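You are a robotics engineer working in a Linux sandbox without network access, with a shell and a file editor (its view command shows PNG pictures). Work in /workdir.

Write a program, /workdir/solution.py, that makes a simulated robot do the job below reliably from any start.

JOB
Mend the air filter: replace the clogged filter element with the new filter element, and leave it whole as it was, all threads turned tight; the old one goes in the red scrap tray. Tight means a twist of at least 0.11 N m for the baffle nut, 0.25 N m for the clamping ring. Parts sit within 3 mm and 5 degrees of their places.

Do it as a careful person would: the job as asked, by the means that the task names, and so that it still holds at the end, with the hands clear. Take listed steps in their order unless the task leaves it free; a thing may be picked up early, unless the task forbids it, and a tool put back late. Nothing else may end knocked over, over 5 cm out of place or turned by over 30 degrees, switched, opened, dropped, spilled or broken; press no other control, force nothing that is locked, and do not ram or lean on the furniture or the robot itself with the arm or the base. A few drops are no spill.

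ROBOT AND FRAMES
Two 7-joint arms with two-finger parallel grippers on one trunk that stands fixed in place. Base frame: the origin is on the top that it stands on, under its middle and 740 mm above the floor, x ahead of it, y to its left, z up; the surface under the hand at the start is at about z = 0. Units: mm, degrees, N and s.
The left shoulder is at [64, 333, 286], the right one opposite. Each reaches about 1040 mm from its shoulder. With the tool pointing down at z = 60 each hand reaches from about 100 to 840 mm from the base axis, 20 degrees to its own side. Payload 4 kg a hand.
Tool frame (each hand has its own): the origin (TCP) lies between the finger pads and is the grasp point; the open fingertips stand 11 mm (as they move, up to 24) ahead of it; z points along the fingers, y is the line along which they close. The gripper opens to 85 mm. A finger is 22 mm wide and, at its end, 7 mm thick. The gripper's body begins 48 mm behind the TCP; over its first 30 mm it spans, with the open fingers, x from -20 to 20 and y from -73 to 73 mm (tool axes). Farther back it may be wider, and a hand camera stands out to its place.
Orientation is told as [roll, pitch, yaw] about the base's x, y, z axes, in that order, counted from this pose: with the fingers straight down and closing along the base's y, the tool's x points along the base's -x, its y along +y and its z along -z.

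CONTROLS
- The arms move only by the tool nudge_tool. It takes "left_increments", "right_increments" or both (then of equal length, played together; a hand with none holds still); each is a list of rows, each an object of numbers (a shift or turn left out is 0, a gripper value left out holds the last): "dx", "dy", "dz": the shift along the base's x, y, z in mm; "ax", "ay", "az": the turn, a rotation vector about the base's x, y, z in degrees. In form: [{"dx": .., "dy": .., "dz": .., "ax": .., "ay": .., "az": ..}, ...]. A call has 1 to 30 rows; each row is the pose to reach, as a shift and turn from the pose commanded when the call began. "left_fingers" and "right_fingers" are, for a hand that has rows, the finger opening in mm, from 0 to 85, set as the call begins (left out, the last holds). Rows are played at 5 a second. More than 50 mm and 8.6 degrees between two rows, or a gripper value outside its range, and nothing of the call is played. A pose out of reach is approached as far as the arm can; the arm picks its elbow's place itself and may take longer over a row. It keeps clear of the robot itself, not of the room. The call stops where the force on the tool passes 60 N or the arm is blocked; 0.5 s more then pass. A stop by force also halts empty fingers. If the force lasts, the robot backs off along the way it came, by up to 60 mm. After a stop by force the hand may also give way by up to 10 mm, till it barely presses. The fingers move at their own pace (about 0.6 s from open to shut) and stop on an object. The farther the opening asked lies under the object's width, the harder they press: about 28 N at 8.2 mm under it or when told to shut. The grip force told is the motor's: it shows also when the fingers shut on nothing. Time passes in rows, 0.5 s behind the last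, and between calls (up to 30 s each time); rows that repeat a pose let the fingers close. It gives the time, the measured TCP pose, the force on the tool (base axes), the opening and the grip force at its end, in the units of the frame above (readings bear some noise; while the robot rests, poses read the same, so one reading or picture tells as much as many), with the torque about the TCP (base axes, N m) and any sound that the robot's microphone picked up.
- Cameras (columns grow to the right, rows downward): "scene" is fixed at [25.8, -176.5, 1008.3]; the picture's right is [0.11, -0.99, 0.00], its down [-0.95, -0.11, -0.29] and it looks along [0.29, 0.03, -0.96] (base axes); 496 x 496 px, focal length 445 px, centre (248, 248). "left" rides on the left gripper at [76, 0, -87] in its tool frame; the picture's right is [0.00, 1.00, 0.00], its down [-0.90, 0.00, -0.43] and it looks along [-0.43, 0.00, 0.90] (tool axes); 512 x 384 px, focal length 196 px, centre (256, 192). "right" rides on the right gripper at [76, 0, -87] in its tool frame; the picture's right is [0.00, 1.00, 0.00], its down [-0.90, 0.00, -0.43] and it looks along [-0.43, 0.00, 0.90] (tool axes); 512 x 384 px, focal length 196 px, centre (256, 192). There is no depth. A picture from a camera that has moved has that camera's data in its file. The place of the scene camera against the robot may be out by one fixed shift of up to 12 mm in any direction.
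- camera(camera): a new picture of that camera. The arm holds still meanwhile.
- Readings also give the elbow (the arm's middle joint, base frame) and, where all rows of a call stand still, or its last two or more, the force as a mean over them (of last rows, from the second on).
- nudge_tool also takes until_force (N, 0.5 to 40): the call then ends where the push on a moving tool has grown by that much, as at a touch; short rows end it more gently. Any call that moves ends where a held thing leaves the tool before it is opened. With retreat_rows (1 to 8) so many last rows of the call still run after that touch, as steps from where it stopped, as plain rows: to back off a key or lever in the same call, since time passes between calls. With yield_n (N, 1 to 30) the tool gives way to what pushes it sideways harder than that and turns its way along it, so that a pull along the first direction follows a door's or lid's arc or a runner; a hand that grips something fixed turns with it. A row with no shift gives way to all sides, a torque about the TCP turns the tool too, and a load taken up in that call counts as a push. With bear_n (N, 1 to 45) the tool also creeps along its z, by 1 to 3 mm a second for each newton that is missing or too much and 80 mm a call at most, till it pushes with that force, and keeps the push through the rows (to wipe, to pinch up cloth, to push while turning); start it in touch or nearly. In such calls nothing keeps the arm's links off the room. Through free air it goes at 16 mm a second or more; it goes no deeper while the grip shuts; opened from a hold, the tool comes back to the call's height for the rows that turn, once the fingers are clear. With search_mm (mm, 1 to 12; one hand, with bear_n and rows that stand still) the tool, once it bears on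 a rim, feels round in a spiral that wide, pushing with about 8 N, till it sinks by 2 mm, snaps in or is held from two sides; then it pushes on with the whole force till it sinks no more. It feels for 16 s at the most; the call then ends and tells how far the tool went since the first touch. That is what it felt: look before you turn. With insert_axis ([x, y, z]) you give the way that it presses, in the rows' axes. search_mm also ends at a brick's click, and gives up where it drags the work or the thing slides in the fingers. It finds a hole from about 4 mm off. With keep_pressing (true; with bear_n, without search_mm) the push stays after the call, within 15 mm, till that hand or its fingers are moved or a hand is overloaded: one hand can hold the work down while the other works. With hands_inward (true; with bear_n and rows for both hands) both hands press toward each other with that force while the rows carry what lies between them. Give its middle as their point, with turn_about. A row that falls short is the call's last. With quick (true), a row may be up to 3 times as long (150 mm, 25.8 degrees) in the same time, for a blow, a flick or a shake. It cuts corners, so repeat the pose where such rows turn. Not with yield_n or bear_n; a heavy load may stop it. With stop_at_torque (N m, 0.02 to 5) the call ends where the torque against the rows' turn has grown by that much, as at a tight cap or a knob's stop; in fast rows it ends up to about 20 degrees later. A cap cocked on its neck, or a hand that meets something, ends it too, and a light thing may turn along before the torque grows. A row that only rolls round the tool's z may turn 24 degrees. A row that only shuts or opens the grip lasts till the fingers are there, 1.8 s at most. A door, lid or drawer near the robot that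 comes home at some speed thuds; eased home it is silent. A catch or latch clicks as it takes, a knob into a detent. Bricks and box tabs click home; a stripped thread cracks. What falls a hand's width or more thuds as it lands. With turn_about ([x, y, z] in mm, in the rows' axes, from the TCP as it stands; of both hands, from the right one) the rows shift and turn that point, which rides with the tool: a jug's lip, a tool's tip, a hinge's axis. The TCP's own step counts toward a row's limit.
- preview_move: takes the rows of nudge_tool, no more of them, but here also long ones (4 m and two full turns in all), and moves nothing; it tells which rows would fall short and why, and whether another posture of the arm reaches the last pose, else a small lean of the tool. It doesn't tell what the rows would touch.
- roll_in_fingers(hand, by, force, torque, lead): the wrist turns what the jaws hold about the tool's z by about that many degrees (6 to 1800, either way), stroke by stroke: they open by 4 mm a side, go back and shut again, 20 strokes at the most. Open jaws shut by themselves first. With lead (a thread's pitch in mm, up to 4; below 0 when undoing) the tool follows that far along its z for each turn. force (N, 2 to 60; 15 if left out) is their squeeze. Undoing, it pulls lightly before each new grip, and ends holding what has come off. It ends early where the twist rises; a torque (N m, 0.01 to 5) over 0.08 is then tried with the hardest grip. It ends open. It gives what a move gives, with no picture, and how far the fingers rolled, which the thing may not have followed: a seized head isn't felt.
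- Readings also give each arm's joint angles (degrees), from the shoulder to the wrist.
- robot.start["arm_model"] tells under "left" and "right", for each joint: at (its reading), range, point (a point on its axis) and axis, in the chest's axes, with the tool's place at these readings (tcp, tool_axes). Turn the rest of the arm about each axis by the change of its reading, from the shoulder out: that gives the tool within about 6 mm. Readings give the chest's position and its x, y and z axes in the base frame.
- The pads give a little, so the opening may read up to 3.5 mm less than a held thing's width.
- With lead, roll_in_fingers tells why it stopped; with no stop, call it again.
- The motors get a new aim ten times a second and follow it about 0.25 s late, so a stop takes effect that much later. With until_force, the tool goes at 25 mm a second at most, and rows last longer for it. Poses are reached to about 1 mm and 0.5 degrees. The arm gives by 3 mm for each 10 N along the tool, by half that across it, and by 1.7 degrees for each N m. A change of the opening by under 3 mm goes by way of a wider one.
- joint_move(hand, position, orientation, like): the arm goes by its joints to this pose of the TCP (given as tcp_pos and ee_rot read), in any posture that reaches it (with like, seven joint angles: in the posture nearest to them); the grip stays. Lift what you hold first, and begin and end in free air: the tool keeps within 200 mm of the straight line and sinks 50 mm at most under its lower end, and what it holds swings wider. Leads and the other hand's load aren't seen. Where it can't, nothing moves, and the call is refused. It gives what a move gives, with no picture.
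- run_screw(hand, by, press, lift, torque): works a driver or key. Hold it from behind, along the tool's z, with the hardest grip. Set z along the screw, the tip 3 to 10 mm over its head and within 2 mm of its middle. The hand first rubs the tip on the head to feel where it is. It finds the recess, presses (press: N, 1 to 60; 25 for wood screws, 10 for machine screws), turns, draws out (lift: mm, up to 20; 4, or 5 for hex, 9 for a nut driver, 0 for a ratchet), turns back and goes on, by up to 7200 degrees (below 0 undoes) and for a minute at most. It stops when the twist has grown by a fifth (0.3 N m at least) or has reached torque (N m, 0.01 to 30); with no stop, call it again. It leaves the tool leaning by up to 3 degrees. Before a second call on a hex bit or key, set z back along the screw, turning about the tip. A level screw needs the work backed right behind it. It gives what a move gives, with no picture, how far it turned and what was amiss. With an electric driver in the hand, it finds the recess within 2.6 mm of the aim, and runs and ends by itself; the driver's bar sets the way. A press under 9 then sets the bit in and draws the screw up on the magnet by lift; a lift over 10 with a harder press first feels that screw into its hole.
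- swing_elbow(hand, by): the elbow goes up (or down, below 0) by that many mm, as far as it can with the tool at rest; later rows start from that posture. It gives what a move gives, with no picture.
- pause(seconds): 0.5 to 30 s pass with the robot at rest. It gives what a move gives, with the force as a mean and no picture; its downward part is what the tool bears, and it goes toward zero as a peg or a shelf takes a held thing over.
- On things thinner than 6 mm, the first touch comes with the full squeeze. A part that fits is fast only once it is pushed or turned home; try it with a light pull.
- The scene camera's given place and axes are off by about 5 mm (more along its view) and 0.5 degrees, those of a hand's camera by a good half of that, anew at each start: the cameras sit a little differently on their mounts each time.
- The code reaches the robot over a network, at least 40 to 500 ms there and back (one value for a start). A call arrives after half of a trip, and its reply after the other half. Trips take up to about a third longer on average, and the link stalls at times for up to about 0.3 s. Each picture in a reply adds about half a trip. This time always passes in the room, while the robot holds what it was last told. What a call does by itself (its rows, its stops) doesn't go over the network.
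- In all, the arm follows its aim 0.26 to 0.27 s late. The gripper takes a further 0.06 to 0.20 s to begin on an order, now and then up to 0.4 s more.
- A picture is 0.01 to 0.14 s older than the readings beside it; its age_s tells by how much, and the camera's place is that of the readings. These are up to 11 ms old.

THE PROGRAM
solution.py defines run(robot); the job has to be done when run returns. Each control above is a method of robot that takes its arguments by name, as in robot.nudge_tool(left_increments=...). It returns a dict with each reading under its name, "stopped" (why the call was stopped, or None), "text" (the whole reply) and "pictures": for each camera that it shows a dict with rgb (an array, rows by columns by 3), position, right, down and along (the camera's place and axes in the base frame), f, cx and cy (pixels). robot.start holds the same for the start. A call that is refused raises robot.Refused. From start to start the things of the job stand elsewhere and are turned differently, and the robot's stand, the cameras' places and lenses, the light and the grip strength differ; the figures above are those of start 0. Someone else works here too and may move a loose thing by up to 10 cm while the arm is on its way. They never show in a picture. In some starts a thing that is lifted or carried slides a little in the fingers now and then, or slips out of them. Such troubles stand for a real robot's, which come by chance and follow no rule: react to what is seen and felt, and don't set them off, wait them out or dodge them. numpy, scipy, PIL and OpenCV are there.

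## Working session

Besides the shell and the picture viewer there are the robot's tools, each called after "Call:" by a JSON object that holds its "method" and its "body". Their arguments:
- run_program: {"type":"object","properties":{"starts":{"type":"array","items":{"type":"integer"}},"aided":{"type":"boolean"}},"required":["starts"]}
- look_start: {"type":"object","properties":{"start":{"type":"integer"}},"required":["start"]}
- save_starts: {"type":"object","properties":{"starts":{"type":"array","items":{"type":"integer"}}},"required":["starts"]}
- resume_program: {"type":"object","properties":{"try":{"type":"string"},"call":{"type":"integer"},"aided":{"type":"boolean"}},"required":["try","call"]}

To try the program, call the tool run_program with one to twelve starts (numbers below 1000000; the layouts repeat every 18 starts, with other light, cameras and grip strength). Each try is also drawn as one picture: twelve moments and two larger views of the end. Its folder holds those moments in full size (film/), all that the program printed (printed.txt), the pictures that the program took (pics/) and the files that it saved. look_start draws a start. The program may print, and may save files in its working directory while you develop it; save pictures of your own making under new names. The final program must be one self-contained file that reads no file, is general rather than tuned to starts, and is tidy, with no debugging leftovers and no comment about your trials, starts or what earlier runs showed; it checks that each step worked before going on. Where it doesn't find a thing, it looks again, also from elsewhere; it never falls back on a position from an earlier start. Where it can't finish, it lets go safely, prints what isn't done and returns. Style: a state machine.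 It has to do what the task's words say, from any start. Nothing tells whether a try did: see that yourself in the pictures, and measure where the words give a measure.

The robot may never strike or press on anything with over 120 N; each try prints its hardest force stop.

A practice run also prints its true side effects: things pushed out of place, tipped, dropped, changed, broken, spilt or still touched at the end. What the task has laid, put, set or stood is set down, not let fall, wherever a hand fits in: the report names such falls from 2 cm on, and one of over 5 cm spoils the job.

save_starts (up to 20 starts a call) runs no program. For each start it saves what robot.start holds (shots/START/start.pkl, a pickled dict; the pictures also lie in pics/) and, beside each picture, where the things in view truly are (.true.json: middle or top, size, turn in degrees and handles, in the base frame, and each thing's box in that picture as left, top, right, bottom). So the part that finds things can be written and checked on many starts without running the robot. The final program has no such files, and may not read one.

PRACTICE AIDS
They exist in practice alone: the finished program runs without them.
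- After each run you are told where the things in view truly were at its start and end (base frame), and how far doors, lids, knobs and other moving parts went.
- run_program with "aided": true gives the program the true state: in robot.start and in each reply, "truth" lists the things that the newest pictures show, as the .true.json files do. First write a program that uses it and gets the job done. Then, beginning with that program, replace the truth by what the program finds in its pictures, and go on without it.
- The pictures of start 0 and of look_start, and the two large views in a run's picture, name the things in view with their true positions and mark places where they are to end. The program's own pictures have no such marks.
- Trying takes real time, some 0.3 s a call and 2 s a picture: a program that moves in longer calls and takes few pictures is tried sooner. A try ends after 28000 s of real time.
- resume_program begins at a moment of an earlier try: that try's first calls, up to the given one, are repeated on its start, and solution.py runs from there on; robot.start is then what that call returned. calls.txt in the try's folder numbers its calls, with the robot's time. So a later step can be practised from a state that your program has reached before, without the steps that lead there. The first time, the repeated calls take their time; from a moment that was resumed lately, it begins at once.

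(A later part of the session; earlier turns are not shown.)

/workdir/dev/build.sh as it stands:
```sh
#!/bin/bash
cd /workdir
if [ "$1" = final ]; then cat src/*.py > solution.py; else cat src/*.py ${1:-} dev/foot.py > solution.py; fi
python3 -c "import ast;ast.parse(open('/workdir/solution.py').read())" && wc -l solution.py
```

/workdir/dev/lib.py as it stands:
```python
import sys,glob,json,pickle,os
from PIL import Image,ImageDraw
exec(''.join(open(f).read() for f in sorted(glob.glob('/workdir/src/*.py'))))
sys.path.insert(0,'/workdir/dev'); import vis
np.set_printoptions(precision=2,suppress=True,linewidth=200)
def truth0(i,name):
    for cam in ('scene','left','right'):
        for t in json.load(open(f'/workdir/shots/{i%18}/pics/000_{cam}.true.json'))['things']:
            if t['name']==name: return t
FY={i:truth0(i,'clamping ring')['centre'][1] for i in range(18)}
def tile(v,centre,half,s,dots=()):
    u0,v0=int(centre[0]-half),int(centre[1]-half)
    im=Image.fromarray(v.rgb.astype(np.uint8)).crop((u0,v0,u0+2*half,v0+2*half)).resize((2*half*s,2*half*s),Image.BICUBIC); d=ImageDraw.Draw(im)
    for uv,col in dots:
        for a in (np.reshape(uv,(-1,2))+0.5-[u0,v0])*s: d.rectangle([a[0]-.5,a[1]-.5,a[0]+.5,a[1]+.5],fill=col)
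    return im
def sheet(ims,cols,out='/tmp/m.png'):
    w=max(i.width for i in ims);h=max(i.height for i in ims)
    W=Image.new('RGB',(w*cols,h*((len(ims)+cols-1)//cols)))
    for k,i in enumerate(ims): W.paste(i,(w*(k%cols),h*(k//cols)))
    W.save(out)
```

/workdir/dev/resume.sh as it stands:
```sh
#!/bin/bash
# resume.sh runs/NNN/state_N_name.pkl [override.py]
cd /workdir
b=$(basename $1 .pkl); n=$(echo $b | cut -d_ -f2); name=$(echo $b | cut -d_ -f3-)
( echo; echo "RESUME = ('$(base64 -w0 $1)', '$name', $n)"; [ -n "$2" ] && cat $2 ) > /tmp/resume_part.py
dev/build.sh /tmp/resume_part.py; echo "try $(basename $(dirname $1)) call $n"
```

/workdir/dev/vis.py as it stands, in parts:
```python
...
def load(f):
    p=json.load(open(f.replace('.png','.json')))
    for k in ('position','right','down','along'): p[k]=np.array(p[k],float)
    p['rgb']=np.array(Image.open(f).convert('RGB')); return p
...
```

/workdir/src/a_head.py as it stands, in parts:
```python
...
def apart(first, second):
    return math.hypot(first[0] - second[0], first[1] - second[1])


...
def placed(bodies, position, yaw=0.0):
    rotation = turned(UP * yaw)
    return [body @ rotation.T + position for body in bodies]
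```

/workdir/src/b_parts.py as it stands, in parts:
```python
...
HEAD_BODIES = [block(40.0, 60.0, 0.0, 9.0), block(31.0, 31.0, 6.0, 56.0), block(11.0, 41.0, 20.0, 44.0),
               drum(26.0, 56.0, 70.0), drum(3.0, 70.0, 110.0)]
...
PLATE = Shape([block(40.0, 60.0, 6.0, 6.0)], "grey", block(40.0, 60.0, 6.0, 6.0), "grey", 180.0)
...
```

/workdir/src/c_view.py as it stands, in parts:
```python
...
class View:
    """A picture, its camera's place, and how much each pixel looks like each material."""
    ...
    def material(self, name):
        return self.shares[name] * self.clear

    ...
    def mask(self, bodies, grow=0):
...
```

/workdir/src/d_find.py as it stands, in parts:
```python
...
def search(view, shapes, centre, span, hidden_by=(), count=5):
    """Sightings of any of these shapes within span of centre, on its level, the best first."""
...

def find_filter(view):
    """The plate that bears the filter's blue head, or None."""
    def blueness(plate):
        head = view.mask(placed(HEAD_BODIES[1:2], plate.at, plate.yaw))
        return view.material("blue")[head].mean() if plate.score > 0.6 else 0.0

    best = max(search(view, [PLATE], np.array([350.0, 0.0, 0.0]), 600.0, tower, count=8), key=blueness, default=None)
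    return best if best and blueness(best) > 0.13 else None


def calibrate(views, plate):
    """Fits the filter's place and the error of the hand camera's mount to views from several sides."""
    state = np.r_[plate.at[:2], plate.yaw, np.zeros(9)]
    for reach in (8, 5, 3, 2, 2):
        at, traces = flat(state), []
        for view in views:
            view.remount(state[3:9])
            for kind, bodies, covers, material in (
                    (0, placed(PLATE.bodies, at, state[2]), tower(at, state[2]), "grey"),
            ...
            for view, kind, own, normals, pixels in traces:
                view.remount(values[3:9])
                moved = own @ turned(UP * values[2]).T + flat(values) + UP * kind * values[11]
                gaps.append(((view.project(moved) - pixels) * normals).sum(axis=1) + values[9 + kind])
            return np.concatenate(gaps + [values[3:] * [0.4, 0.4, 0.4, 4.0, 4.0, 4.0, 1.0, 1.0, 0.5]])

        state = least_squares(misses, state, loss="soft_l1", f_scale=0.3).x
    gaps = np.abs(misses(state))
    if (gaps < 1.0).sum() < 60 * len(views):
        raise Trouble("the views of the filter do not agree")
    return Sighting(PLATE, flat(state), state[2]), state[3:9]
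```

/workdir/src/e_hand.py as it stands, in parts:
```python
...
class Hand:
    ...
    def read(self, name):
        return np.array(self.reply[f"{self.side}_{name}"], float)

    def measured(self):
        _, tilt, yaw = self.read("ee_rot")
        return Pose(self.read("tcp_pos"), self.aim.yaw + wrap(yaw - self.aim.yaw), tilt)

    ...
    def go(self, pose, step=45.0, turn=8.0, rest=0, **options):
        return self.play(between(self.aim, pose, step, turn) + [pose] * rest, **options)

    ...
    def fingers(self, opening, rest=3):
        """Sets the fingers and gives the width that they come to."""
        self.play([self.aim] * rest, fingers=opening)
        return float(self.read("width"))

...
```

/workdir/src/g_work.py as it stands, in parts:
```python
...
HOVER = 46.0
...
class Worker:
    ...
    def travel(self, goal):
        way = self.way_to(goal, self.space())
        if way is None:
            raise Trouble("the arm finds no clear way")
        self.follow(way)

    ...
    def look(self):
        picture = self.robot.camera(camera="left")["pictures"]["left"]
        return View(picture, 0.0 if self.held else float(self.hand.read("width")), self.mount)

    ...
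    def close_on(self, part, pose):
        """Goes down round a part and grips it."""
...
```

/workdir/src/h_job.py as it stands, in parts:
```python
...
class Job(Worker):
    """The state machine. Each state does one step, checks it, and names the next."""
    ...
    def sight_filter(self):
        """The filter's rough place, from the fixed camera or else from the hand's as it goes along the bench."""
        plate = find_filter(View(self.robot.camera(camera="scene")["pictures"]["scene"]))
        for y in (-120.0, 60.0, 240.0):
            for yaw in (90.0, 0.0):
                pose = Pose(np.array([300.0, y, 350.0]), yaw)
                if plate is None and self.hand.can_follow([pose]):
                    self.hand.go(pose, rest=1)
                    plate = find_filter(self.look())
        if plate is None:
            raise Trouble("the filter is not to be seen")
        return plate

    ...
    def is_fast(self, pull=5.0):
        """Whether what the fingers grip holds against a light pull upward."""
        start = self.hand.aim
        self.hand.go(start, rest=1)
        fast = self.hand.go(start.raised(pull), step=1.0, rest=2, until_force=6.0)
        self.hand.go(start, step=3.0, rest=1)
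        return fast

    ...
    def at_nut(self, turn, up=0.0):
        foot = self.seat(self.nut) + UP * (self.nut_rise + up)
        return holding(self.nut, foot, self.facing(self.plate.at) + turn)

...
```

```bash
cd /workdir; W=170 dev/lg 019_start3 298 312; echo ...; grep -n 'grew\|draw_nut_tight>grip_nut>fingers' runs/019_start3/log.txt | head -5 | cut -c1-200; grep 'tighten_nut \[' runs/019_start3/log.txt | cut -c1-170 | head -20
```

```text
298 564 take_from_bench>close_on>fingers [80.4,-180.8,30.4] [0.1,0.1,-162.7] w 22.1 F [0.1,0.5,0.1] Tz -0.01
299 566 start_nut>take_from_bench>lift [80.5,-180.5,40.9] [0.1,0.1,-162.7] w 22.1 F [-0.1,-0.5,-0.5] Tz 0.03 bafnut[80,-181,20,-30,0]
300 567 start_nut>take_from_bench>lift [79.9,-180.5,77.3] [0.1,0.1,-162.7] w 22.1 F [0.4,0.4,-0.8] Tz 0.01 bafnut[80,-181,57,-30,0]
302 571 start_nut>bring_over>follow [200.7,-250.6,156.8] [0.0,0.3,-101.5] w 22.1 F [0.5,0.0,-0.7] Tz -0.01 bafnut[201,-251,136,31,0]
303 572 start_nut>lower [199.7,-249.3,148.5] [0.0,0.3,-101.5] w 22.1 F [0.0,-0.4,-0.5] Tz 0.02 bafnut[200,-250,128,31,0]
304 576 start_nut>lower [200.3,-249.5,132.6] [-0.1,0.3,-101.6] w 22.1 F [0.1,0.3,0.1] Tz -0.02 bafnut[200,-250,112,31,0] stopped in row 13 (left hand): the force on the t
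## nut over -0.12222222222223422
305 579 start_nut [200.2,-250.2,132.0] [-0.1,0.1,118.5] w 22.1 F [-0.3,0.5,0.7] Tz -0.03 bafnut[200,-250,112,-108,0]
306 580 start_nut>is_fast [200.2,-250.2,132.0] [-0.1,0.1,118.6] w 22.1 F [-0.3,0.1,-1.5] Tz -0.01
307 582 start_nut>is_fast [200.2,-250.2,132.1] [-0.1,0.1,118.6] w 22.1 F [0.0,0.7,-2.0] Tz -0.02 stopped in row 5 (left hand): the force on the tool changed by as much as
308 583 start_nut>is_fast [200.2,-250.2,132.1] [-0.1,0.1,118.6] w 22.1 F [0.7,1.1,1.2] Tz 0.0
## STATE tighten_nut after call 308
309 585 tighten_nut>grip_nut>fingers [200.1,-250.2,130.9] [-0.1,0.1,118.6] w 36.4 F [0.3,0.0,0.3] Tz -0.03
310 588 tighten_nut>grip_nut [199.6,-250.7,131.2] [0.2,0.2,-101.4] w 36.4 F [0.9,-0.1,1.0] Tz -0.04
311 589 tighten_nut>grip_nut>fingers [199.8,-250.6,131.2] [0.2,0.2,-101.5] w 22.9 F [-0.2,0.0,0.0] Tz 0.04
312 593 tighten_nut [199.7,-249.5,130.9] [0.0,-0.2,118.5] w 22.9 F [0.1,3.4,1.8] Tz -0.01 bafnut[200,-250,111,112,0]
...
357:370 738 tighten_nut [199.2,-250.5,126.4] [-0.3,-0.4,-162.0] w 22.4 F [-1.3,0.8,1.9] Tz -0.09 bafnut[200,-250,106,32,0] stopped in row 8 (left hand): the torque grew by the amount asked; the comman
358:371 740 draw_nut_tight>grip_nut>fingers [199.3,-250.5,126.4] [-0.3,-0.3,-161.9] w 36.2 F [-1.1,-0.4,-0.1] Tz -0.01
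361:374 744 draw_nut_tight>grip_nut>fingers [199.8,-250.0,126.0] [-0.1,0.0,-171.1] w 22.7 F [-0.3,1.8,1.1] Tz -0.02
475:486 884 tighten_nut [200.1,-250.3,125.6] [0.1,0.1,-102.3] w 22.8 F [0.2,-0.4,0.6] Tz -0.11 stopped in row 2 (left hand): the torque grew by the amount asked; the commanded pose is n
476:487 886 draw_nut_tight>grip_nut>fingers [200.1,-250.2,125.6] [0.1,0.1,-102.2] w 35.9 F [1.1,0.3,0.2] Tz 0.0
312 593 tighten_nut [199.7,-249.5,130.9] [0.0,-0.2,118.5] w 22.9 F [0.1,3.4,1.8] Tz -0.01 bafnut[200,-250,111,112,0]
317 604 tighten_nut [199.7,-248.8,131.4] [-0.1,-0.4,118.2] w 22.9 F [-3.0,3.2,1.5] Tz -0.03 bafnut[200,-250,111,-27,0]
321 615 tighten_nut [199.9,-249.3,130.4] [-0.1,-0.4,118.9] w 22.5 F [-2.2,5.3,0.6] Tz 0.01 bafnut[200,-250,110,-167,0]
325 625 tighten_nut [199.6,-249.1,130.3] [-0.3,-0.4,118.3] w 22.7 F [-1.6,2.6,0.8] Tz 0.03 bafnut[200,-250,110,52,0]
329 635 tighten_nut [199.8,-249.1,129.0] [0.0,-0.4,118.3] w 23.0 F [-2.3,4.8,0.7] Tz -0.02 bafnut[200,-250,110,-87,0]
333 646 tighten_nut [200.0,-249.7,129.6] [0.2,-0.3,118.1] w 22.4 F [-2.6,2.2,1.8] Tz -0.01 bafnut[200,-250,109,132,0]
337 656 tighten_nut [199.8,-249.6,129.4] [-0.1,-0.4,118.7] w 23.0 F [-2.5,4.4,2.7] Tz 0.03 bafnut[200,-250,109,-8,0]
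341 666 tighten_nut [199.5,-248.8,128.7] [-0.1,0.0,118.3] w 22.8 F [-2.0,3.5,1.7] Tz 0.03 bafnut[200,-250,109,-148,0]
345 677 tighten_nut [199.8,-249.4,127.8] [-0.1,-0.3,118.6] w 22.1 F [-2.8,3.9,0.7] Tz -0.01 bafnut[200,-250,108,73,0]
349 687 tighten_nut [199.6,-248.9,128.1] [-0.3,-0.2,118.3] w 22.6 F [-2.1,3.9,2.5] Tz 0.03 bafnut[200,-250,108,-68,0]
353 697 tighten_nut [199.6,-249.4,127.6] [-0.2,-0.4,118.4] w 22.9 F [-1.7,4.4,1.6] Tz -0.05 bafnut[200,-250,107,152,0]
357 708 tighten_nut [199.4,-248.9,126.6] [-0.1,-0.3,118.2] w 22.3 F [-4.4,5.2,1.7] Tz -0.04 bafnut[200,-250,107,12,0]
362 719 tighten_nut [199.9,-249.6,127.0] [-0.2,-0.5,118.2] w 22.8 F [-3.0,6.0,1.5] Tz 0.04 bafnut[200,-250,107,-129,0]
366 730 tighten_nut [199.7,-249.3,126.9] [-0.3,-0.4,118.4] w 22.9 F [-2.6,5.0,1.3] Tz -0.02 bafnut[200,-250,106,91,0]
370 738 tighten_nut [199.2,-250.5,126.4] [-0.3,-0.4,-162.0] w 22.4 F [-1.3,0.8,1.9] Tz -0.09 bafnut[200,-250,106,32,0] stopped in row 8 (left hand): the torque grew by th
486 884 tighten_nut [200.1,-250.3,125.6] [0.1,0.1,-102.3] w 22.8 F [0.2,-0.4,0.6] Tz -0.11 stopped in row 2 (left hand): the torque grew by the amount asked; the commande
601 1030 tighten_nut [199.9,-250.6,125.5] [0.2,0.2,-102.1] w 22.9 F [0.0,0.2,0.0] Tz -0.04 stopped in row 2 (left hand): the torque grew by the amount asked; the commande
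718 1179 tighten_nut [200.2,-250.4,126.9] [0.0,0.0,-103.5] w 22.8 F [-1.6,0.8,0.6] Tz -0.04 stopped in row 2 (left hand): the torque grew by the amount asked; the command
835 1328 tighten_nut [200.0,-251.0,126.8] [0.0,0.2,-101.2] w 22.5 F [0.1,1.1,0.1] Tz -0.02 stopped in row 2 (left hand): the torque grew by the amount asked; the commande
951 1474 tighten_nut [199.9,-250.4,126.1] [0.2,0.2,-102.0] w 22.4 F [0.2,-0.5,0.9] Tz -0.01 stopped in row 2 (left hand): the torque grew by the amount asked; the command
```

```bash
cd /workdir; W=170 dev/lg 019_start1 | head -24; ls runs/019_start1/pics | grep png
```

```text
## STATE survey after call 0
1 2 survey [453.7,-76.3,380.2] [-0.1,0.0,0.1] w 85.2 F [-0.4,0.9,0.2] Tz -0.02 newele[299,-264,16,162,0] filbow[200,-250,111,-90,0] bowgua[200,-250,97,-90,0] bafnut[200,-
2 survey>sight_filter PIC
4 5 survey [237.1,-110.1,332.8] [-0.1,0.0,20.4] w 85.2 F [-0.9,-0.4,1.1] Tz 0.02 scrtra[260,-385,13,-90,0]
5 survey>look PIC
7 9 survey [212.9,-135.7,301.2] [-0.1,-0.1,103.4] w 85.2 F [0.4,0.6,0.0] Tz -0.02
8 survey>look PIC
10 11 survey [196.7,-224.1,207.3] [-0.1,-0.1,103.3] w 85.2 F [0.1,0.4,-1.0] Tz -0.02
11 survey>look PIC
13 14 survey [195.0,-234.2,205.1] [0.0,0.1,-179.5] w 85.2 F [0.2,-0.2,-1.0] Tz -0.01
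14 survey>look PIC
16 18 survey [195.0,-233.1,205.0] [0.1,0.0,-104.4] w 85.2 F [0.0,0.3,0.6] Tz -0.01
17 survey>look PIC
19 21 survey [176.8,-125.4,299.9] [0.1,-0.1,-146.7] w 85.2 F [0.5,0.3,0.1] Tz -0.05
20 survey>look PIC
22 23 survey [331.1,-67.4,330.6] [-0.1,-0.2,178.7] w 85.2 F [-0.2,0.6,-0.1] Tz 0.02
23 survey>look PIC
## survey: the views of the filter do not agree
## Traceback (most recent call last):
  File "solution.py", line 1304, in run
    _run(proxy)
    ~~~~^^^^^^^
  File "solution.py", line 1239, in run
    Job(robot).run()
000_left.png
000_right.png
000_scene.png
002_scene.png
005_left.png
009_left.png
012_left.png
016_left.png
019_left.png
023_left.png
026_left.png
```

```bash
cd /workdir; W=150 dev/lg 019_start3 371 486 | grep -v 'twist>wait' | cut -d' ' -f1,4- ; echo; dev/lg 019_start3 375 420 | grep 'twist>wait' | awk '{printf "%s:%s ", $1, $11} END {print ""}'; python3 - <<'EOF'
import sys
exec(open('/workdir/dev/lib.py').read())
ims=[Image.open(f).convert('RGB') for f in sorted(glob.glob('/workdir/runs/019_start1/pics/0*_left.png'))[1:]]
sheet(ims,3)
EOF
```

```text
371 [199.3,-250.5,126.4] [-0.3,-0.3,-161.9] w 36.2 F [-1.1,-0.4,-0.1] Tz -0.01
372 [198.6,-249.9,127.0] [-0.3,-0.4,-171.2] w 36.2 F [-0.1,0.0,-0.1] Tz -0.01
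373 [199.9,-251.1,125.7] [0.0,0.0,-171.1] w 36.2 F [-0.8,-0.5,-0.6] Tz -0.04
374 [199.8,-250.0,126.0] [-0.1,0.0,-171.1] w 22.7 F [-0.3,1.8,1.1] Tz -0.02
385 [199.9,-250.0,126.0] [-0.2,-0.1,-174.2] w 22.7 F [-1.3,3.5,1.4] Tz 0.04 bafnut[200,-250,106,29,0]
392 [199.9,-250.1,125.9] [-0.3,-0.1,-177.1] w 22.7 F [-1.5,3.7,2.4] Tz 0.11 bafnut[200,-250,106,26,0]
399 [199.9,-250.0,125.9] [-0.3,-0.1,179.8] w 22.7 F [-0.5,0.9,-0.5] Tz 0.14 bafnut[200,-250,106,23,0]
406 [199.9,-250.1,125.9] [-0.4,-0.1,176.9] w 22.7 F [-2.6,4.4,2.0] Tz 0.17 bafnut[200,-250,106,21,0]
413 [199.9,-250.1,125.8] [-0.4,-0.1,173.9] w 22.7 F [-1.6,3.4,1.3] Tz 0.15 bafnut[200,-250,106,19,0]
420 [200.2,-250.0,125.8] [-0.2,0.0,171.0] w 22.7 F [-2.0,3.7,1.4] Tz 0.12
427 [200.1,-250.1,125.7] [-0.4,-0.1,168.3] w 22.7 F [-0.2,4.1,1.4] Tz 0.12
434 [200.5,-250.0,125.7] [-0.2,0.0,164.9] w 22.7 F [1.0,2.2,0.9] Tz 0.17
441 [200.2,-249.9,125.6] [-0.2,-0.3,161.7] w 22.7 F [-1.2,5.2,0.3] Tz 0.07
448 [200.4,-250.0,125.6] [-0.4,-0.2,159.0] w 22.7 F [-0.7,4.7,1.1] Tz 0.12
455 [200.1,-249.9,125.5] [-0.2,-0.2,155.8] w 22.4 F [-0.2,6.0,0.4] Tz 0.06
462 [200.2,-249.9,125.5] [-0.2,0.0,153.1] w 22.2 F [0.5,3.1,0.3] Tz 0.2
469 [200.0,-249.9,125.5] [-0.3,-0.2,150.0] w 22.7 F [0.3,5.0,0.8] Tz 0.22 bafnut[200,-250,106,16,0]
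476 [200.1,-249.8,125.5] [-0.1,-0.1,147.1] w 22.7 F [-0.5,6.6,2.2] Tz 0.17 bafnut[200,-250,106,14,0]
## [ 0.02  0.03  0.02  0.04  0.04  0.03  0.01 -0.03 -0.04 -0.06 -0.02  0.01
483 [200.1,-249.9,125.4] [-0.2,-0.2,146.9] w 36.3 F [-0.5,-0.6,0.7] Tz 0.02
484 [200.2,-250.3,125.6] [0.0,0.1,-101.4] w 36.3 F [-0.1,0.9,-0.3] Tz -0.04
485 [200.1,-250.5,125.7] [0.0,0.0,-101.4] w 22.8 F [-0.5,0.4,1.6] Tz -0.01
486 [200.1,-250.3,125.6] [0.1,0.1,-102.3] w 22.8 F [0.2,-0.4,0.6] Tz -0.11 stopped in row 2 (left hand): the torque grew by the amount

375:0.04 376:0.02 377:0.02 378:0.03 379:0.02 380:0.01 381:0.05 382:0.0 383:0.06 384:0.0 386:0.06 387:0.03 388:0.05 389:0.07 390:0.08 391:0.0 393:0.12 394:0.09 395:0.02 396:0.04 397:0.04 398:0.03 400:0.08 401:0.04 402:0.03 403:0.04 404:0.05 405:0.04 407:0.08 408:0.07 409:0.07 410:0.06 411:0.06 412:0.07 414:0.11 415:0.07 416:0.05 417:0.06 418:0.09 419:0.03 
```

View /tmp/m.png

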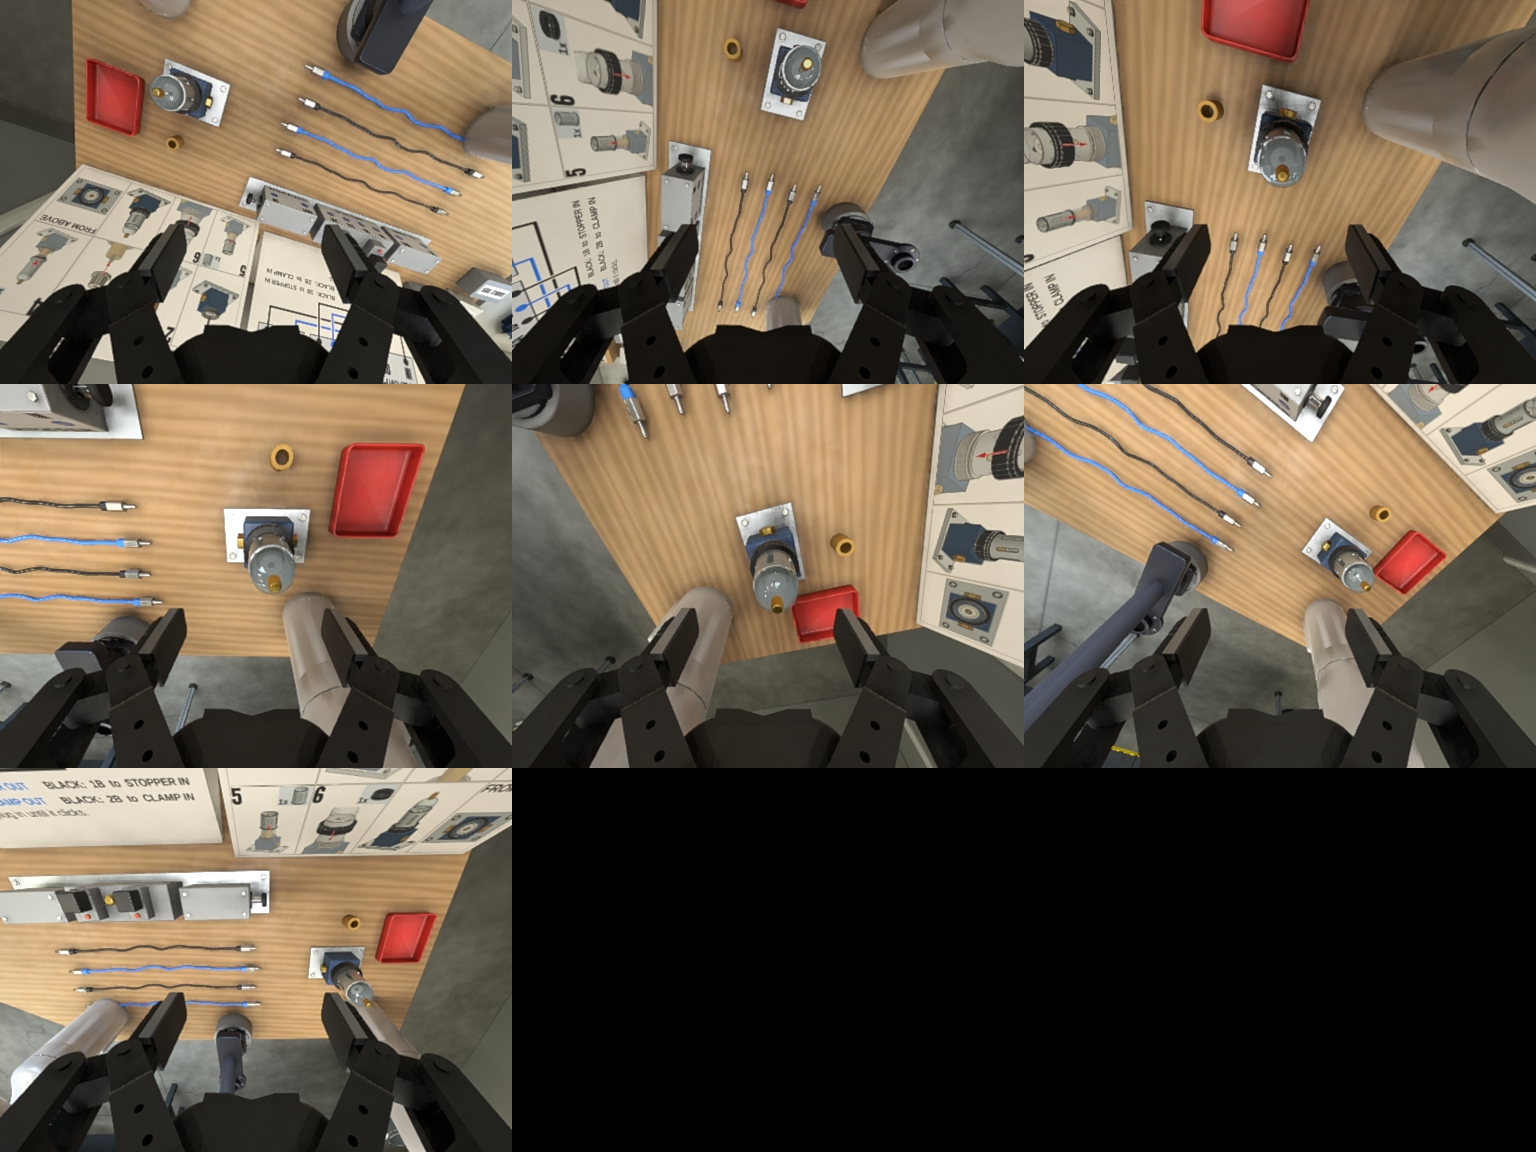

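```bash
cd /workdir; dev/lg 019_start3 36 48 | cut -d' ' -f1-5 ; dev/lg 019_start3 88 97 | cut -d' ' -f1-5;  dev/lg 019_start3 421 482 | grep 'twist>wait' | awk '{printf "%s:%s ", $1, $11} END {print ""}'; cat dev/vis.py | head -20
```

```text
36 61 undo_ring>grip_ring>swing_round_ring [204.2,-247.0,79.2] [0.4,62.0,40.8]
37 62 undo_ring>grip_ring>fingers [204.0,-246.7,79.3] [0.5,62.0,40.9]
38 65 undo_ring>swing_round_ring [198.8,-245.2,79.8] [0.0,62.1,105.4]
39 67 undo_ring>grip_ring>fingers [198.1,-245.8,79.8] [0.0,62.0,105.4]
40 70 undo_ring>grip_ring>swing_round_ring [204.1,-246.5,79.4] [0.1,62.0,40.6]
41 72 undo_ring>grip_ring>fingers [204.0,-246.4,79.5] [0.1,62.0,40.6]
42 75 undo_ring>swing_round_ring [198.6,-244.8,80.0] [-0.1,62.1,105.4]
43 77 undo_ring>grip_ring>fingers [199.0,-245.5,80.5] [0.0,62.1,105.4]
44 80 undo_ring>grip_ring>swing_round_ring [204.5,-247.3,79.9] [-0.5,61.9,39.9]
45 82 undo_ring>grip_ring>fingers [203.9,-246.9,79.8] [-0.3,62.0,40.0]
46 85 undo_ring>swing_round_ring [199.0,-245.2,80.1] [-0.4,61.9,105.1]
47 86 undo_ring>grip_ring>fingers [199.7,-246.0,81.2] [-0.3,61.8,105.1]
48 89 undo_ring>grip_ring>swing_round_ring [204.3,-246.7,80.8] [-0.2,61.9,40.2]
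88 181 undo_ring>grip_ring>fingers [203.1,-247.0,82.3] [0.0,61.8,40.3]
89 184 undo_ring>swing_round_ring [199.0,-246.0,82.4] [-0.2,62.0,105.3]
90 185 undo_ring>is_fast [199.0,-246.0,82.4] [-0.2,62.0,105.3]
91 186 undo_ring>is_fast [199.0,-246.0,82.4] [-0.1,61.9,105.3]
92 188 undo_ring>is_fast [199.0,-246.0,82.4] [-0.2,62.0,105.2]
93 189 undo_ring>grip_ring>fingers [198.3,-245.3,82.3] [-0.4,61.8,105.0]
94 192 undo_ring>grip_ring>swing_round_ring [203.4,-246.4,82.1] [-0.7,61.8,39.7]
95 194 undo_ring>grip_ring>fingers [203.8,-246.6,82.3] [-0.7,61.8,39.7]
96 197 undo_ring>swing_round_ring [198.7,-245.1,82.6] [-0.8,61.9,105.0]
97 198 undo_ring>is_fast [198.7,-245.2,82.6] [-0.8,61.9,105.0]
421:0.08 422:0.09 423:0.04 424:0.05 425:0.02 426:0.02 428:0.07 429:0.05 430:0.06 431:0.0 432:0.05 433:-0.01 435:0.05 436:0.01 437:0.01 438:-0.07 439:-0.01 440:-0.04 442:0.01 443:0.07 444:0.01 445:-0.13 446:0.01 447:-0.05 449:-0.02 450:-0.01 451:-0.06 452:-0.01 453:-0.08 454:-0.04 456:-0.05 457:0.04 458:-0.1 459:0.05 460:0.04 461:0.06 463:0.09 464:0.08 465:0.06 466:0.02 467:0.0 468:-0.04 470:0.1 471:0.01 472:-0.01 473:0.09 474:0.02 475:0.13 477:0.06 478:0.0 479:-0.08 480:0.08 481:-0.01 482:0.02 
import numpy as np, json, cv2
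from PIL import Image, ImageDraw
def load(f):
    p=json.load(open(f.replace('.png','.json')))
    for k in ('position','right','down','along'): p[k]=np.array(p[k],float)
    p['rgb']=np.array(Image.open(f).convert('RGB')); return p
def ray(p,u,v): return p['along']+p['right']*(u-p['cx'])/p['f']+p['down']*(v-p['cy'])/p['f']
def onz(p,u,v,z):
    d=ray(p,u,v); return p['position']+d*(z-p['position'][2])/d[2]
def proj(p,X):
    d=np.asarray(X,float)-p['position']; w=d@p['along']
    return np.stack([p['cx']+p['f']*(d@p['right'])/w, p['cy']+p['f']*(d@p['down'])/w],-1)
def tri(obs):
    A=np.zeros((3,3));b=np.zeros(3)
    for p,u,v in obs:
        d=ray(p,u,v);d/=np.linalg.norm(d);P=np.eye(3)-np.outer(d,d);A+=P;b+=P@p['position']
    return np.linalg.solve(A,b)
def zoom(p,box,s,curves=(),grid=20):
    im=Image.fromarray(p['rgb']).crop(box).resize(((box[2]-box[0])*s,(box[3]-box[1])*s),Image.BICUBIC)
    d=ImageDraw.Draw(im)
```

```bash
cd /workdir; cat > /tmp/t1.py <<'EOF'
exec(open('/workdir/dev/lib.py').read())
for run in ('019_start1','019_start3','018_start0'):
    fs=sorted(glob.glob(f'/workdir/runs/{run}/pics/0*_left.png'))[1:8]
    views=[View(vis.load(f),85.0) for f in fs]
    for v in views:
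        p=find_filter(v); print(run, None if p is None else (p.at[:2], round(p.yaw,1), round(p.score,2)))
    plate = next(filter(None, map(find_filter, views)), None)
    import inspect
    src=open('/workdir/src/d_find.py').read()
    src=src[src.index('def calibrate'):].replace("    if (gaps < 1.0)","    print((gaps<1).sum(), len(gaps), [len(t[2]) for t in traces], state)\n    if 0 and (gaps < 1.0)")
    exec(src); calibrate(views,plate)
EOF
python3 /tmp/t1.py
```

```text
019_start1 (array([11.22, 18.78]), np.float64(-0.6), 0.61)
019_start1 (array([ 200.27, -248.27]), np.float64(-0.1), 0.99)
019_start1 (array([ 200.8 , -248.08]), np.float64(0.0), 0.99)
019_start1 (array([ 199.19, -249.11]), np.float64(-0.2), 0.99)
019_start1 (array([ 198.95, -251.08]), np.float64(-0.0), 0.99)
019_start1 (array([ 198.51, -250.65]), np.float64(0.3), 0.99)
019_start1 (array([ 196.45, -249.87]), np.float64(0.2), 0.99)
79 138 [52, 0, 0, 0, 11, 0, 0, 0, 27, 0, 31, 0, 8, 0] [  5.12  19.64  -1.     0.55  -7.76 -13.32  -1.13  -0.21   0.07   0.38   0.     0.  ]
019_start3 (array([ 194.93, -248.24]), np.float64(0.1), 0.99)
019_start3 (array([ 196.75, -255.33]), np.float64(-0.1), 0.99)
019_start3 (array([ 455.55, -301.61]), np.float64(179.2), 0.6)
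019_start3 (array([ 203.33, -254.55]), np.float64(-0.2), 0.97)
019_start3 (array([ 204.71, -249.18]), np.float64(0.1), 0.98)
019_start3 (array([ 205.34, -252.8 ]), np.float64(0.3), 0.99)
019_start3 (array([ 202.62, -255.65]), np.float64(0.2), 0.99)
756 784 [73, 42, 103, 40, 89, 42, 105, 44, 56, 46, 58, 30, 47, 0] [ 200.41 -250.72    0.26   -3.6     1.06    1.05   -0.34   -0.05   -0.19   -0.25   -0.12   -0.18]
018_start0 (array([ 198.5 , -249.74]), np.float64(0.3), 0.99)
018_start0 (array([ 199.91, -250.81]), np.float64(0.2), 0.99)
018_start0 (array([ 449.84, -286.65]), np.float64(-3.1), 0.6)
018_start0 (array([ 200.06, -249.24]), np.float64(0.0), 0.99)
018_start0 (array([ 200.04, -248.91]), np.float64(0.3), 0.99)
018_start0 (array([ 200.91, -249.21]), np.float64(0.4), 0.99)
018_start0 (array([ 199.66, -250.96]), np.float64(0.2), 0.99)
742 747 [72, 41, 105, 10, 64, 42, 111, 42, 56, 44, 60, 42, 49, 0] [ 199.66 -249.17    0.15    0.44   -0.74    1.67   -0.18   -0.11    0.03   -0.24   -0.17    0.04]
```

```bash
cd /workdir; python3 - <<'EOF'
p='/workdir/src/d_find.py'; s=open(p).read()
a=s.index('def find_filter'); b=s.index('def calibrate')
s=s[:a]+'''def find_filter(views):
    """The plate that bears the filter's blue head, from the picture that shows it best, or None."""
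    found = []
    for view in views:
        for plate in search(view, [PLATE], np.array([350.0, 0.0, 0.0]), 600.0, tower, count=8):
            head = view.mask(placed(HEAD_BODIES[1:2], plate.at, plate.yaw))
            if plate.score > 0.7 and view.material("blue")[head].mean() > 0.13:
                found.append(plate)
    return max(found, key=lambda plate: plate.score, default=None)


'''+s[b:]
open(p,'w').write(s)
p='/workdir/src/h_job.py'; s=open(p).read()
s=s.replace('plate = next(filter(None, map(find_filter, views)), None)','plate = find_filter(views)')
s=s.replace('find_filter(View(self.robot.camera(camera="scene")["pictures"]["scene"]))','find_filter([View(self.robot.camera(camera="scene")["pictures"]["scene"])])')
s=s.replace('find_filter(self.look())','find_filter([self.look()])')
open(p,'w').write(s)
EOF
cat > /tmp/t1.py <<'EOF'
exec(open('/workdir/dev/lib.py').read())
out=[]
for d in sorted(glob.glob('/workdir/shots/*'),key=lambda d:int(d.split('/')[-1])):
    i=int(d.split('/')[-1]); p=find_filter([View(vis.load(d+'/pics/000_scene.png'))])
    out.append(f"{i}:"+('None' if p is None else f"{apart(p.at,[200,FY[i%18]]):.0f}/{p.score:.2f}"))
print(*out)
for f in sorted(glob.glob('/workdir/runs/01[89]*/pics/002_scene.png')):
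    p=find_filter([View(vis.load(f))]); print(f, p and (p.at,p.score))
EOF
python3 /tmp/t1.py
cat > dev/x1.py <<'EOF'
def remove_nut(self):
    h=self.hand
    def roll(**kw):
        h.reply=self.robot.roll_in_fingers(hand='left',**kw)
        note(' | '.join(l for l in h.reply['text'].split('\n') if not l.startswith(('left_','right','chest'))), h.reply['left_joint angles'], [k for k in h.reply if not k.startswith(('left','right','chest'))])
        h.aim=h.measured()
    h.fingers(self.nut.opening, rest=1)
    self.travel(self.at_nut(85.0, HOVER))
    self.close_on(self.nut, self.at_nut(85.0))
    roll(by=-100.0, lead=-1.0, force=28.0)
    roll(by=-1800.0, lead=-1.0)
    roll(by=-900.0, lead=-1.0)
    self.look()
    note('fast', self.is_fast())
    roll(by=1800.0, lead=1.0, torque=0.16)
    roll(by=1800.0, lead=1.0, torque=0.16)
    roll(by=90.0, lead=1.0, torque=0.16)
    h.fingers(36.0); h.go(self.at_nut(120.0)); h.fingers(10.0)
    for t in (0.08,0.12,0.16,0.2):
        note('try',t, h.go(replace(h.aim,yaw=h.aim.yaw-20.0), turn=1.0, stop_at_torque=t))
        h.fingers(36.0); h.go(self.at_nut(120.0)); h.fingers(10.0)
    h.fingers(40.0)
Job.remove_nut=remove_nut
EOF
dev/resume.sh runs/019_start3/state_139_remove_nut.pkl dev/x1.py
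```

```text
0:16/0.99 1:3/0.96 2:9/0.97 3:5/0.97 4:12/0.99 5:4/0.99 6:8/0.99 7:6/0.98 8:12/0.96 9:5/0.99 10:13/0.98 11:10/0.99 12:5/0.98 13:17/0.97 14:7/0.84 15:8/0.99 16:14/0.98 17:8/0.96
/workdir/runs/018_start0/pics/002_scene.png (array([ 184.25, -251.52,    0.  ]), 0.9904420303915007)
/workdir/runs/019_start1/pics/002_scene.png (array([ 199.53, -252.79,    0.  ]), 0.9628730052874878)
/workdir/runs/019_start3/pics/002_scene.png (array([ 198.26, -245.04,    0.  ]), 0.9706923644940796)
1332 solution.py
try 019_start3 call 139
```

Call:
{"method": "resume_program", "body": {"try": "019_start3", "call": 139, "aided": true}}

```text
start 3: the program crashed; ended at 575 s after 19 calls; force stops 0; side effects: none; picture: runs/020_start3/film.png
truly, at the start (base frame, mm): new filter element middle [172.0, -130.0, 16.0], turned -137.0 degrees; filter bowl middle [200.0, -250.0, 111.0], turned -90.0 degrees; bowl guard middle [200.0, -250.0, 97.0], turned -90.0 degrees; baffle nut middle [200.0, -250.0, 106.0], turned -90.0 degrees; clamping ring middle [200.0, -250.0, 68.0], turned -90.0 degrees; clogged filter element middle [200.0, -250.0, 80.0], turned -90.0 degrees; red scrap tray top [260.0, -385.0, 4.0], turned -90.0 degrees; leaflet middle [516.0, -252.0, 133.0], turned -91.0 degrees; scrap tray middle [260.0, -385.0, 13.0], turned -90.0 degrees; piping chart middle [544.0, 200.0, 133.0], turned -90.0 degrees
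truly, at the end (base frame, mm): new filter element middle [172.0, -130.0, 16.0], turned -137.0 degrees; filter bowl middle [330.0, -250.0, 51.0], turned -93.0 degrees; bowl guard middle [331.0, -250.0, 37.0], turned -93.0 degrees; baffle nut middle [200.0, -250.0, 106.0], turned -107.0 degrees; clamping ring middle [331.0, -250.0, 10.0], turned -57.0 degrees; clogged filter element middle [200.0, -250.0, 80.0], turned -90.0 degrees; red scrap tray top [260.0, -385.0, 4.0], turned -90.0 degrees; scrap tray middle [260.0, -385.0, 13.0], turned -90.0 degrees; blue tube plug middle [189.0, -53.0, 7.0], turned -90.0 degrees; black tube plug middle [241.0, -44.0, 7.0], turned -90.0 degrees; black tube plug middle [137.0, -41.0, 7.0], turned -90.0 degrees; blue tube plug middle [85.0, -51.0, 7.0], turned -90.0 degrees; leaflet middle [516.0, -252.0, 133.0], turned -91.0 degrees; leaflet middle [419.0, -170.0, -197.0], turned -90.0 degrees
remove_nut: a pose was out of the arm's reach
Traceback (most recent call last):
  File "solution.py", line 1328, in run
    job.run()
    ~~~~~~~^^
  File "solution.py", line 966, in run
    self.make_safe(trouble)
    ~~~~~~~~~~~~~~^^^^^^^^^
  File "solution.py", line 971, in make_safe
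    raise trouble
  File "solution.py", line 962, in run
    state = state()
  File "solution.py", line 1318, in wrapped
    return plain(self)
  File "solution.py", line 1260, in remove_nut
    h.fingers(36.0); h.go(self.at_nut(120.0)); h.fingers(10.0)
                     ~~~~^^^^^^^^^^^^^^^^^^^^
  File "solution.py", line 483, in go
    return self.play(between(self.aim, pose, step, turn) + [pose] * rest, **options)
           ~~~~~~~~~^^^^^^^^^^^^^^^^^^^^^^^^^^^^^^^^^^^^^^^^^^^^^^^^^^^^^^^^^^^^^^^^
  File "solution.py", line 472, in play
    raise Trouble(stop or "a pose was out of the arm's reach")
<run_path>.Trouble: a pose was out of the arm's reach
```

```bash
cd /workdir; W=520 dev/lg 020
```

```text
## STATE remove_nut after call 139
140 280 remove_nut>fingers [330.3,-251.5,133.2] [0.2,-0.1,85.1] w 42.1 F [0.0,0.0,-0.2] Tz -0.01 newele[172,-130,16,-137,0] filbow[330,-250,51,-93,0] bowgua[331,-250,37,-93,0] bafnut[200,-250,106,-90,0] clarin[331,-250,10,-57,0] cloele[200,-250,80,-90,0] scrtra[260,-385,13,-90,0]
142 284 remove_nut>travel>follow [200.3,-251.1,172.7] [0.2,-0.1,-171.8] w 42.1 F [-0.6,0.1,0.1] Tz 0.0
143 287 remove_nut>close_on [199.8,-250.8,127.1] [0.2,-0.1,-171.8] w 42.1 F [0.4,-0.9,-1.3] Tz 0.02
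144 288 remove_nut>close_on>settle [200.3,-251.0,126.8] [-0.2,0.3,-171.3] w 42.1 F [-0.1,-0.9,0.6] Tz 0.01
145 290 remove_nut>close_on>fingers [200.4,-250.1,126.9] [-0.2,0.2,-171.2] w 22.6 F [-1.0,2.5,1.3] Tz 0.03
146 298 remove_nut>roll [200.1,-249.4,127.1] [0.1,0.1,-71.4] w 34.3 F [0.0,-0.5,1.3] Tz 0.01 bafnut[200,-250,106,6,0] fingers rolled: -100.0 strokes: 2
## time_s: 298.0 | fingers rolled: -100.0 | strokes: 2 [95.4, 52.0, 41.1, 68.3, -33.0, 71.2, -163.9] ['stopped', 'text', 'time_s', 'fingers rolled', 'strokes', 'truth', 'pictures']
147 365 remove_nut>roll [200.4,-250.4,128.7] [-0.3,-0.1,-71.5] w 34.3 F [-0.5,-0.1,-0.8] Tz 0.01 bafnut[200,-250,108,4,0] fingers rolled: -720.0 strokes: 5
## time_s: 365.6 | fingers rolled: -720.0 | strokes: 5 [91.0, 49.8, 31.3, 67.9, -25.6, 68.7, -168.2] ['stopped', 'text', 'time_s', 'fingers rolled', 'strokes', 'truth', 'pictures']
148 434 remove_nut>roll [199.9,-249.6,130.5] [0.2,-0.3,-71.8] w 34.3 F [0.4,-0.3,-0.4] Tz 0.0 bafnut[200,-250,110,3,0] fingers rolled: -720.0 strokes: 5
## time_s: 434.1 | fingers rolled: -720.0 | strokes: 5 [90.3, 49.1, 29.0, 68.2, -23.1, 67.9, -169.6] ['stopped', 'text', 'time_s', 'fingers rolled', 'strokes', 'truth', 'pictures']
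149 remove_nut>look PIC
150 435 remove_nut>is_fast [199.9,-249.6,130.5] [0.2,-0.3,-71.8] w 34.3 F [0.5,-0.3,0.4] Tz -0.01
151 437 remove_nut>is_fast [200.0,-250.0,135.0] [0.2,-0.3,-71.8] w 34.3 F [-0.1,0.1,0.0] Tz -0.01
152 439 remove_nut>is_fast [199.8,-250.4,130.9] [0.2,-0.3,-71.8] w 34.3 F [0.5,0.3,0.0] Tz -0.01
## fast False
153 503 remove_nut>roll [199.7,-249.7,127.4] [0.0,0.3,-22.2] w 34.3 F [-0.9,-0.8,-0.2] Tz 0.01 bafnut[200,-250,107,53,0] fingers rolled: 1030.0 strokes: 6
## time_s: 503.6 | fingers rolled: 1030.0 | strokes: 6 [57.6, 54.7, -42.4, 65.8, 35.1, 71.8, 104.2] ['stopped', 'text', 'time_s', 'fingers rolled', 'strokes', 'truth', 'pictures']
154 554 remove_nut>roll [200.1,-250.0,125.5] [0.3,-0.5,61.7] w 34.3 F [-0.3,-0.6,1.1] Tz 0.01 bafnut[200,-250,106,-103,0] fingers rolled: 510.0 strokes: 5 stopped: the twist at the wrist rose to the torque asked for
## time_s: 554.8 | fingers rolled: 510.0 | strokes: 5 | stopped: the twist at the wrist rose to the torque asked for [66.5, 50.3, -21.1, 65.7, 17.4, 67.5, 30.9] ['stopped', 'text', 'time_s', 'fingers rolled', 'strokes', 'truth', 'pictures']
155 566 remove_nut>roll [200.1,-249.7,125.4] [0.1,-0.5,58.2] w 34.3 F [0.0,0.3,0.0] Tz -0.04 bafnut[200,-250,106,-107,0] fingers rolled: 1.0 strokes: 2 stopped: the twist at the wrist rose to the torque asked for
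## time_s: 566.0 | fingers rolled: 1.0 | strokes: 2 | stopped: the twist at the wrist rose to the torque asked for [66.2, 50.3, -21.8, 66.1, 18.3, 67.3, 33.8] ['stopped', 'text', 'time_s', 'fingers rolled', 'strokes', 'truth', 'pictures']
156 567 remove_nut>fingers [200.1,-249.7,125.3] [0.1,-0.5,58.2] w 36.4 F [0.5,0.2,0.2] Tz 0.01
157 573 remove_nut [200.4,-250.5,126.3] [0.0,0.0,-105.1] w 36.4 F [0.7,0.8,0.2] Tz 0.01
158 574 remove_nut [200.2,-250.6,125.9] [-0.1,-0.1,-112.0] w 36.4 F [0.5,-0.9,0.5] Tz 0.0 left hand out of reach, approached as far as the arm can: row 2 (row 2: joint 7 at its end
## remove_nut: a pose was out of the arm's reach
## Traceback (most recent call last):
  File "solution.py", line 1328, in run
    job.run()
    ~~~~~~~^^
  File "solution.py", line 966, in run
    self.make_safe(trouble)
    ~~~~~~~~~~~~~~^^^^^^^^^
  File "solution.py", line 971, in make_safe
    raise trouble
  File "solution.py", line 962, in run
    state = state()
  File "solution.py", line 1318, in wrapped
    return plain(self)
  File "solution.py", line 1260, in remove_nut
    h.fingers(36.0); h.go(self.at_nut(120.0)); h.fingers(10.0)
                     ~~~~^^^^^^^^^^^^^^^^^^^^
  File "solution.py", line 483, in go
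    return self.play(between(self.aim, pose, step, turn) + [pose] * rest, **options)
           ~~~~~~~~~^^^^^^^^^^^^^^^^^^^^^^^^^^^^^^^^^^^^^^^^^^^^^^^^^^^^^^^^^^^^^^^^
  File "solution.py", line 472, in play
    raise Trouble(stop or "a pose was out of the arm's reach")
<run_path>.Trouble: a pose was out of the arm's reach
```

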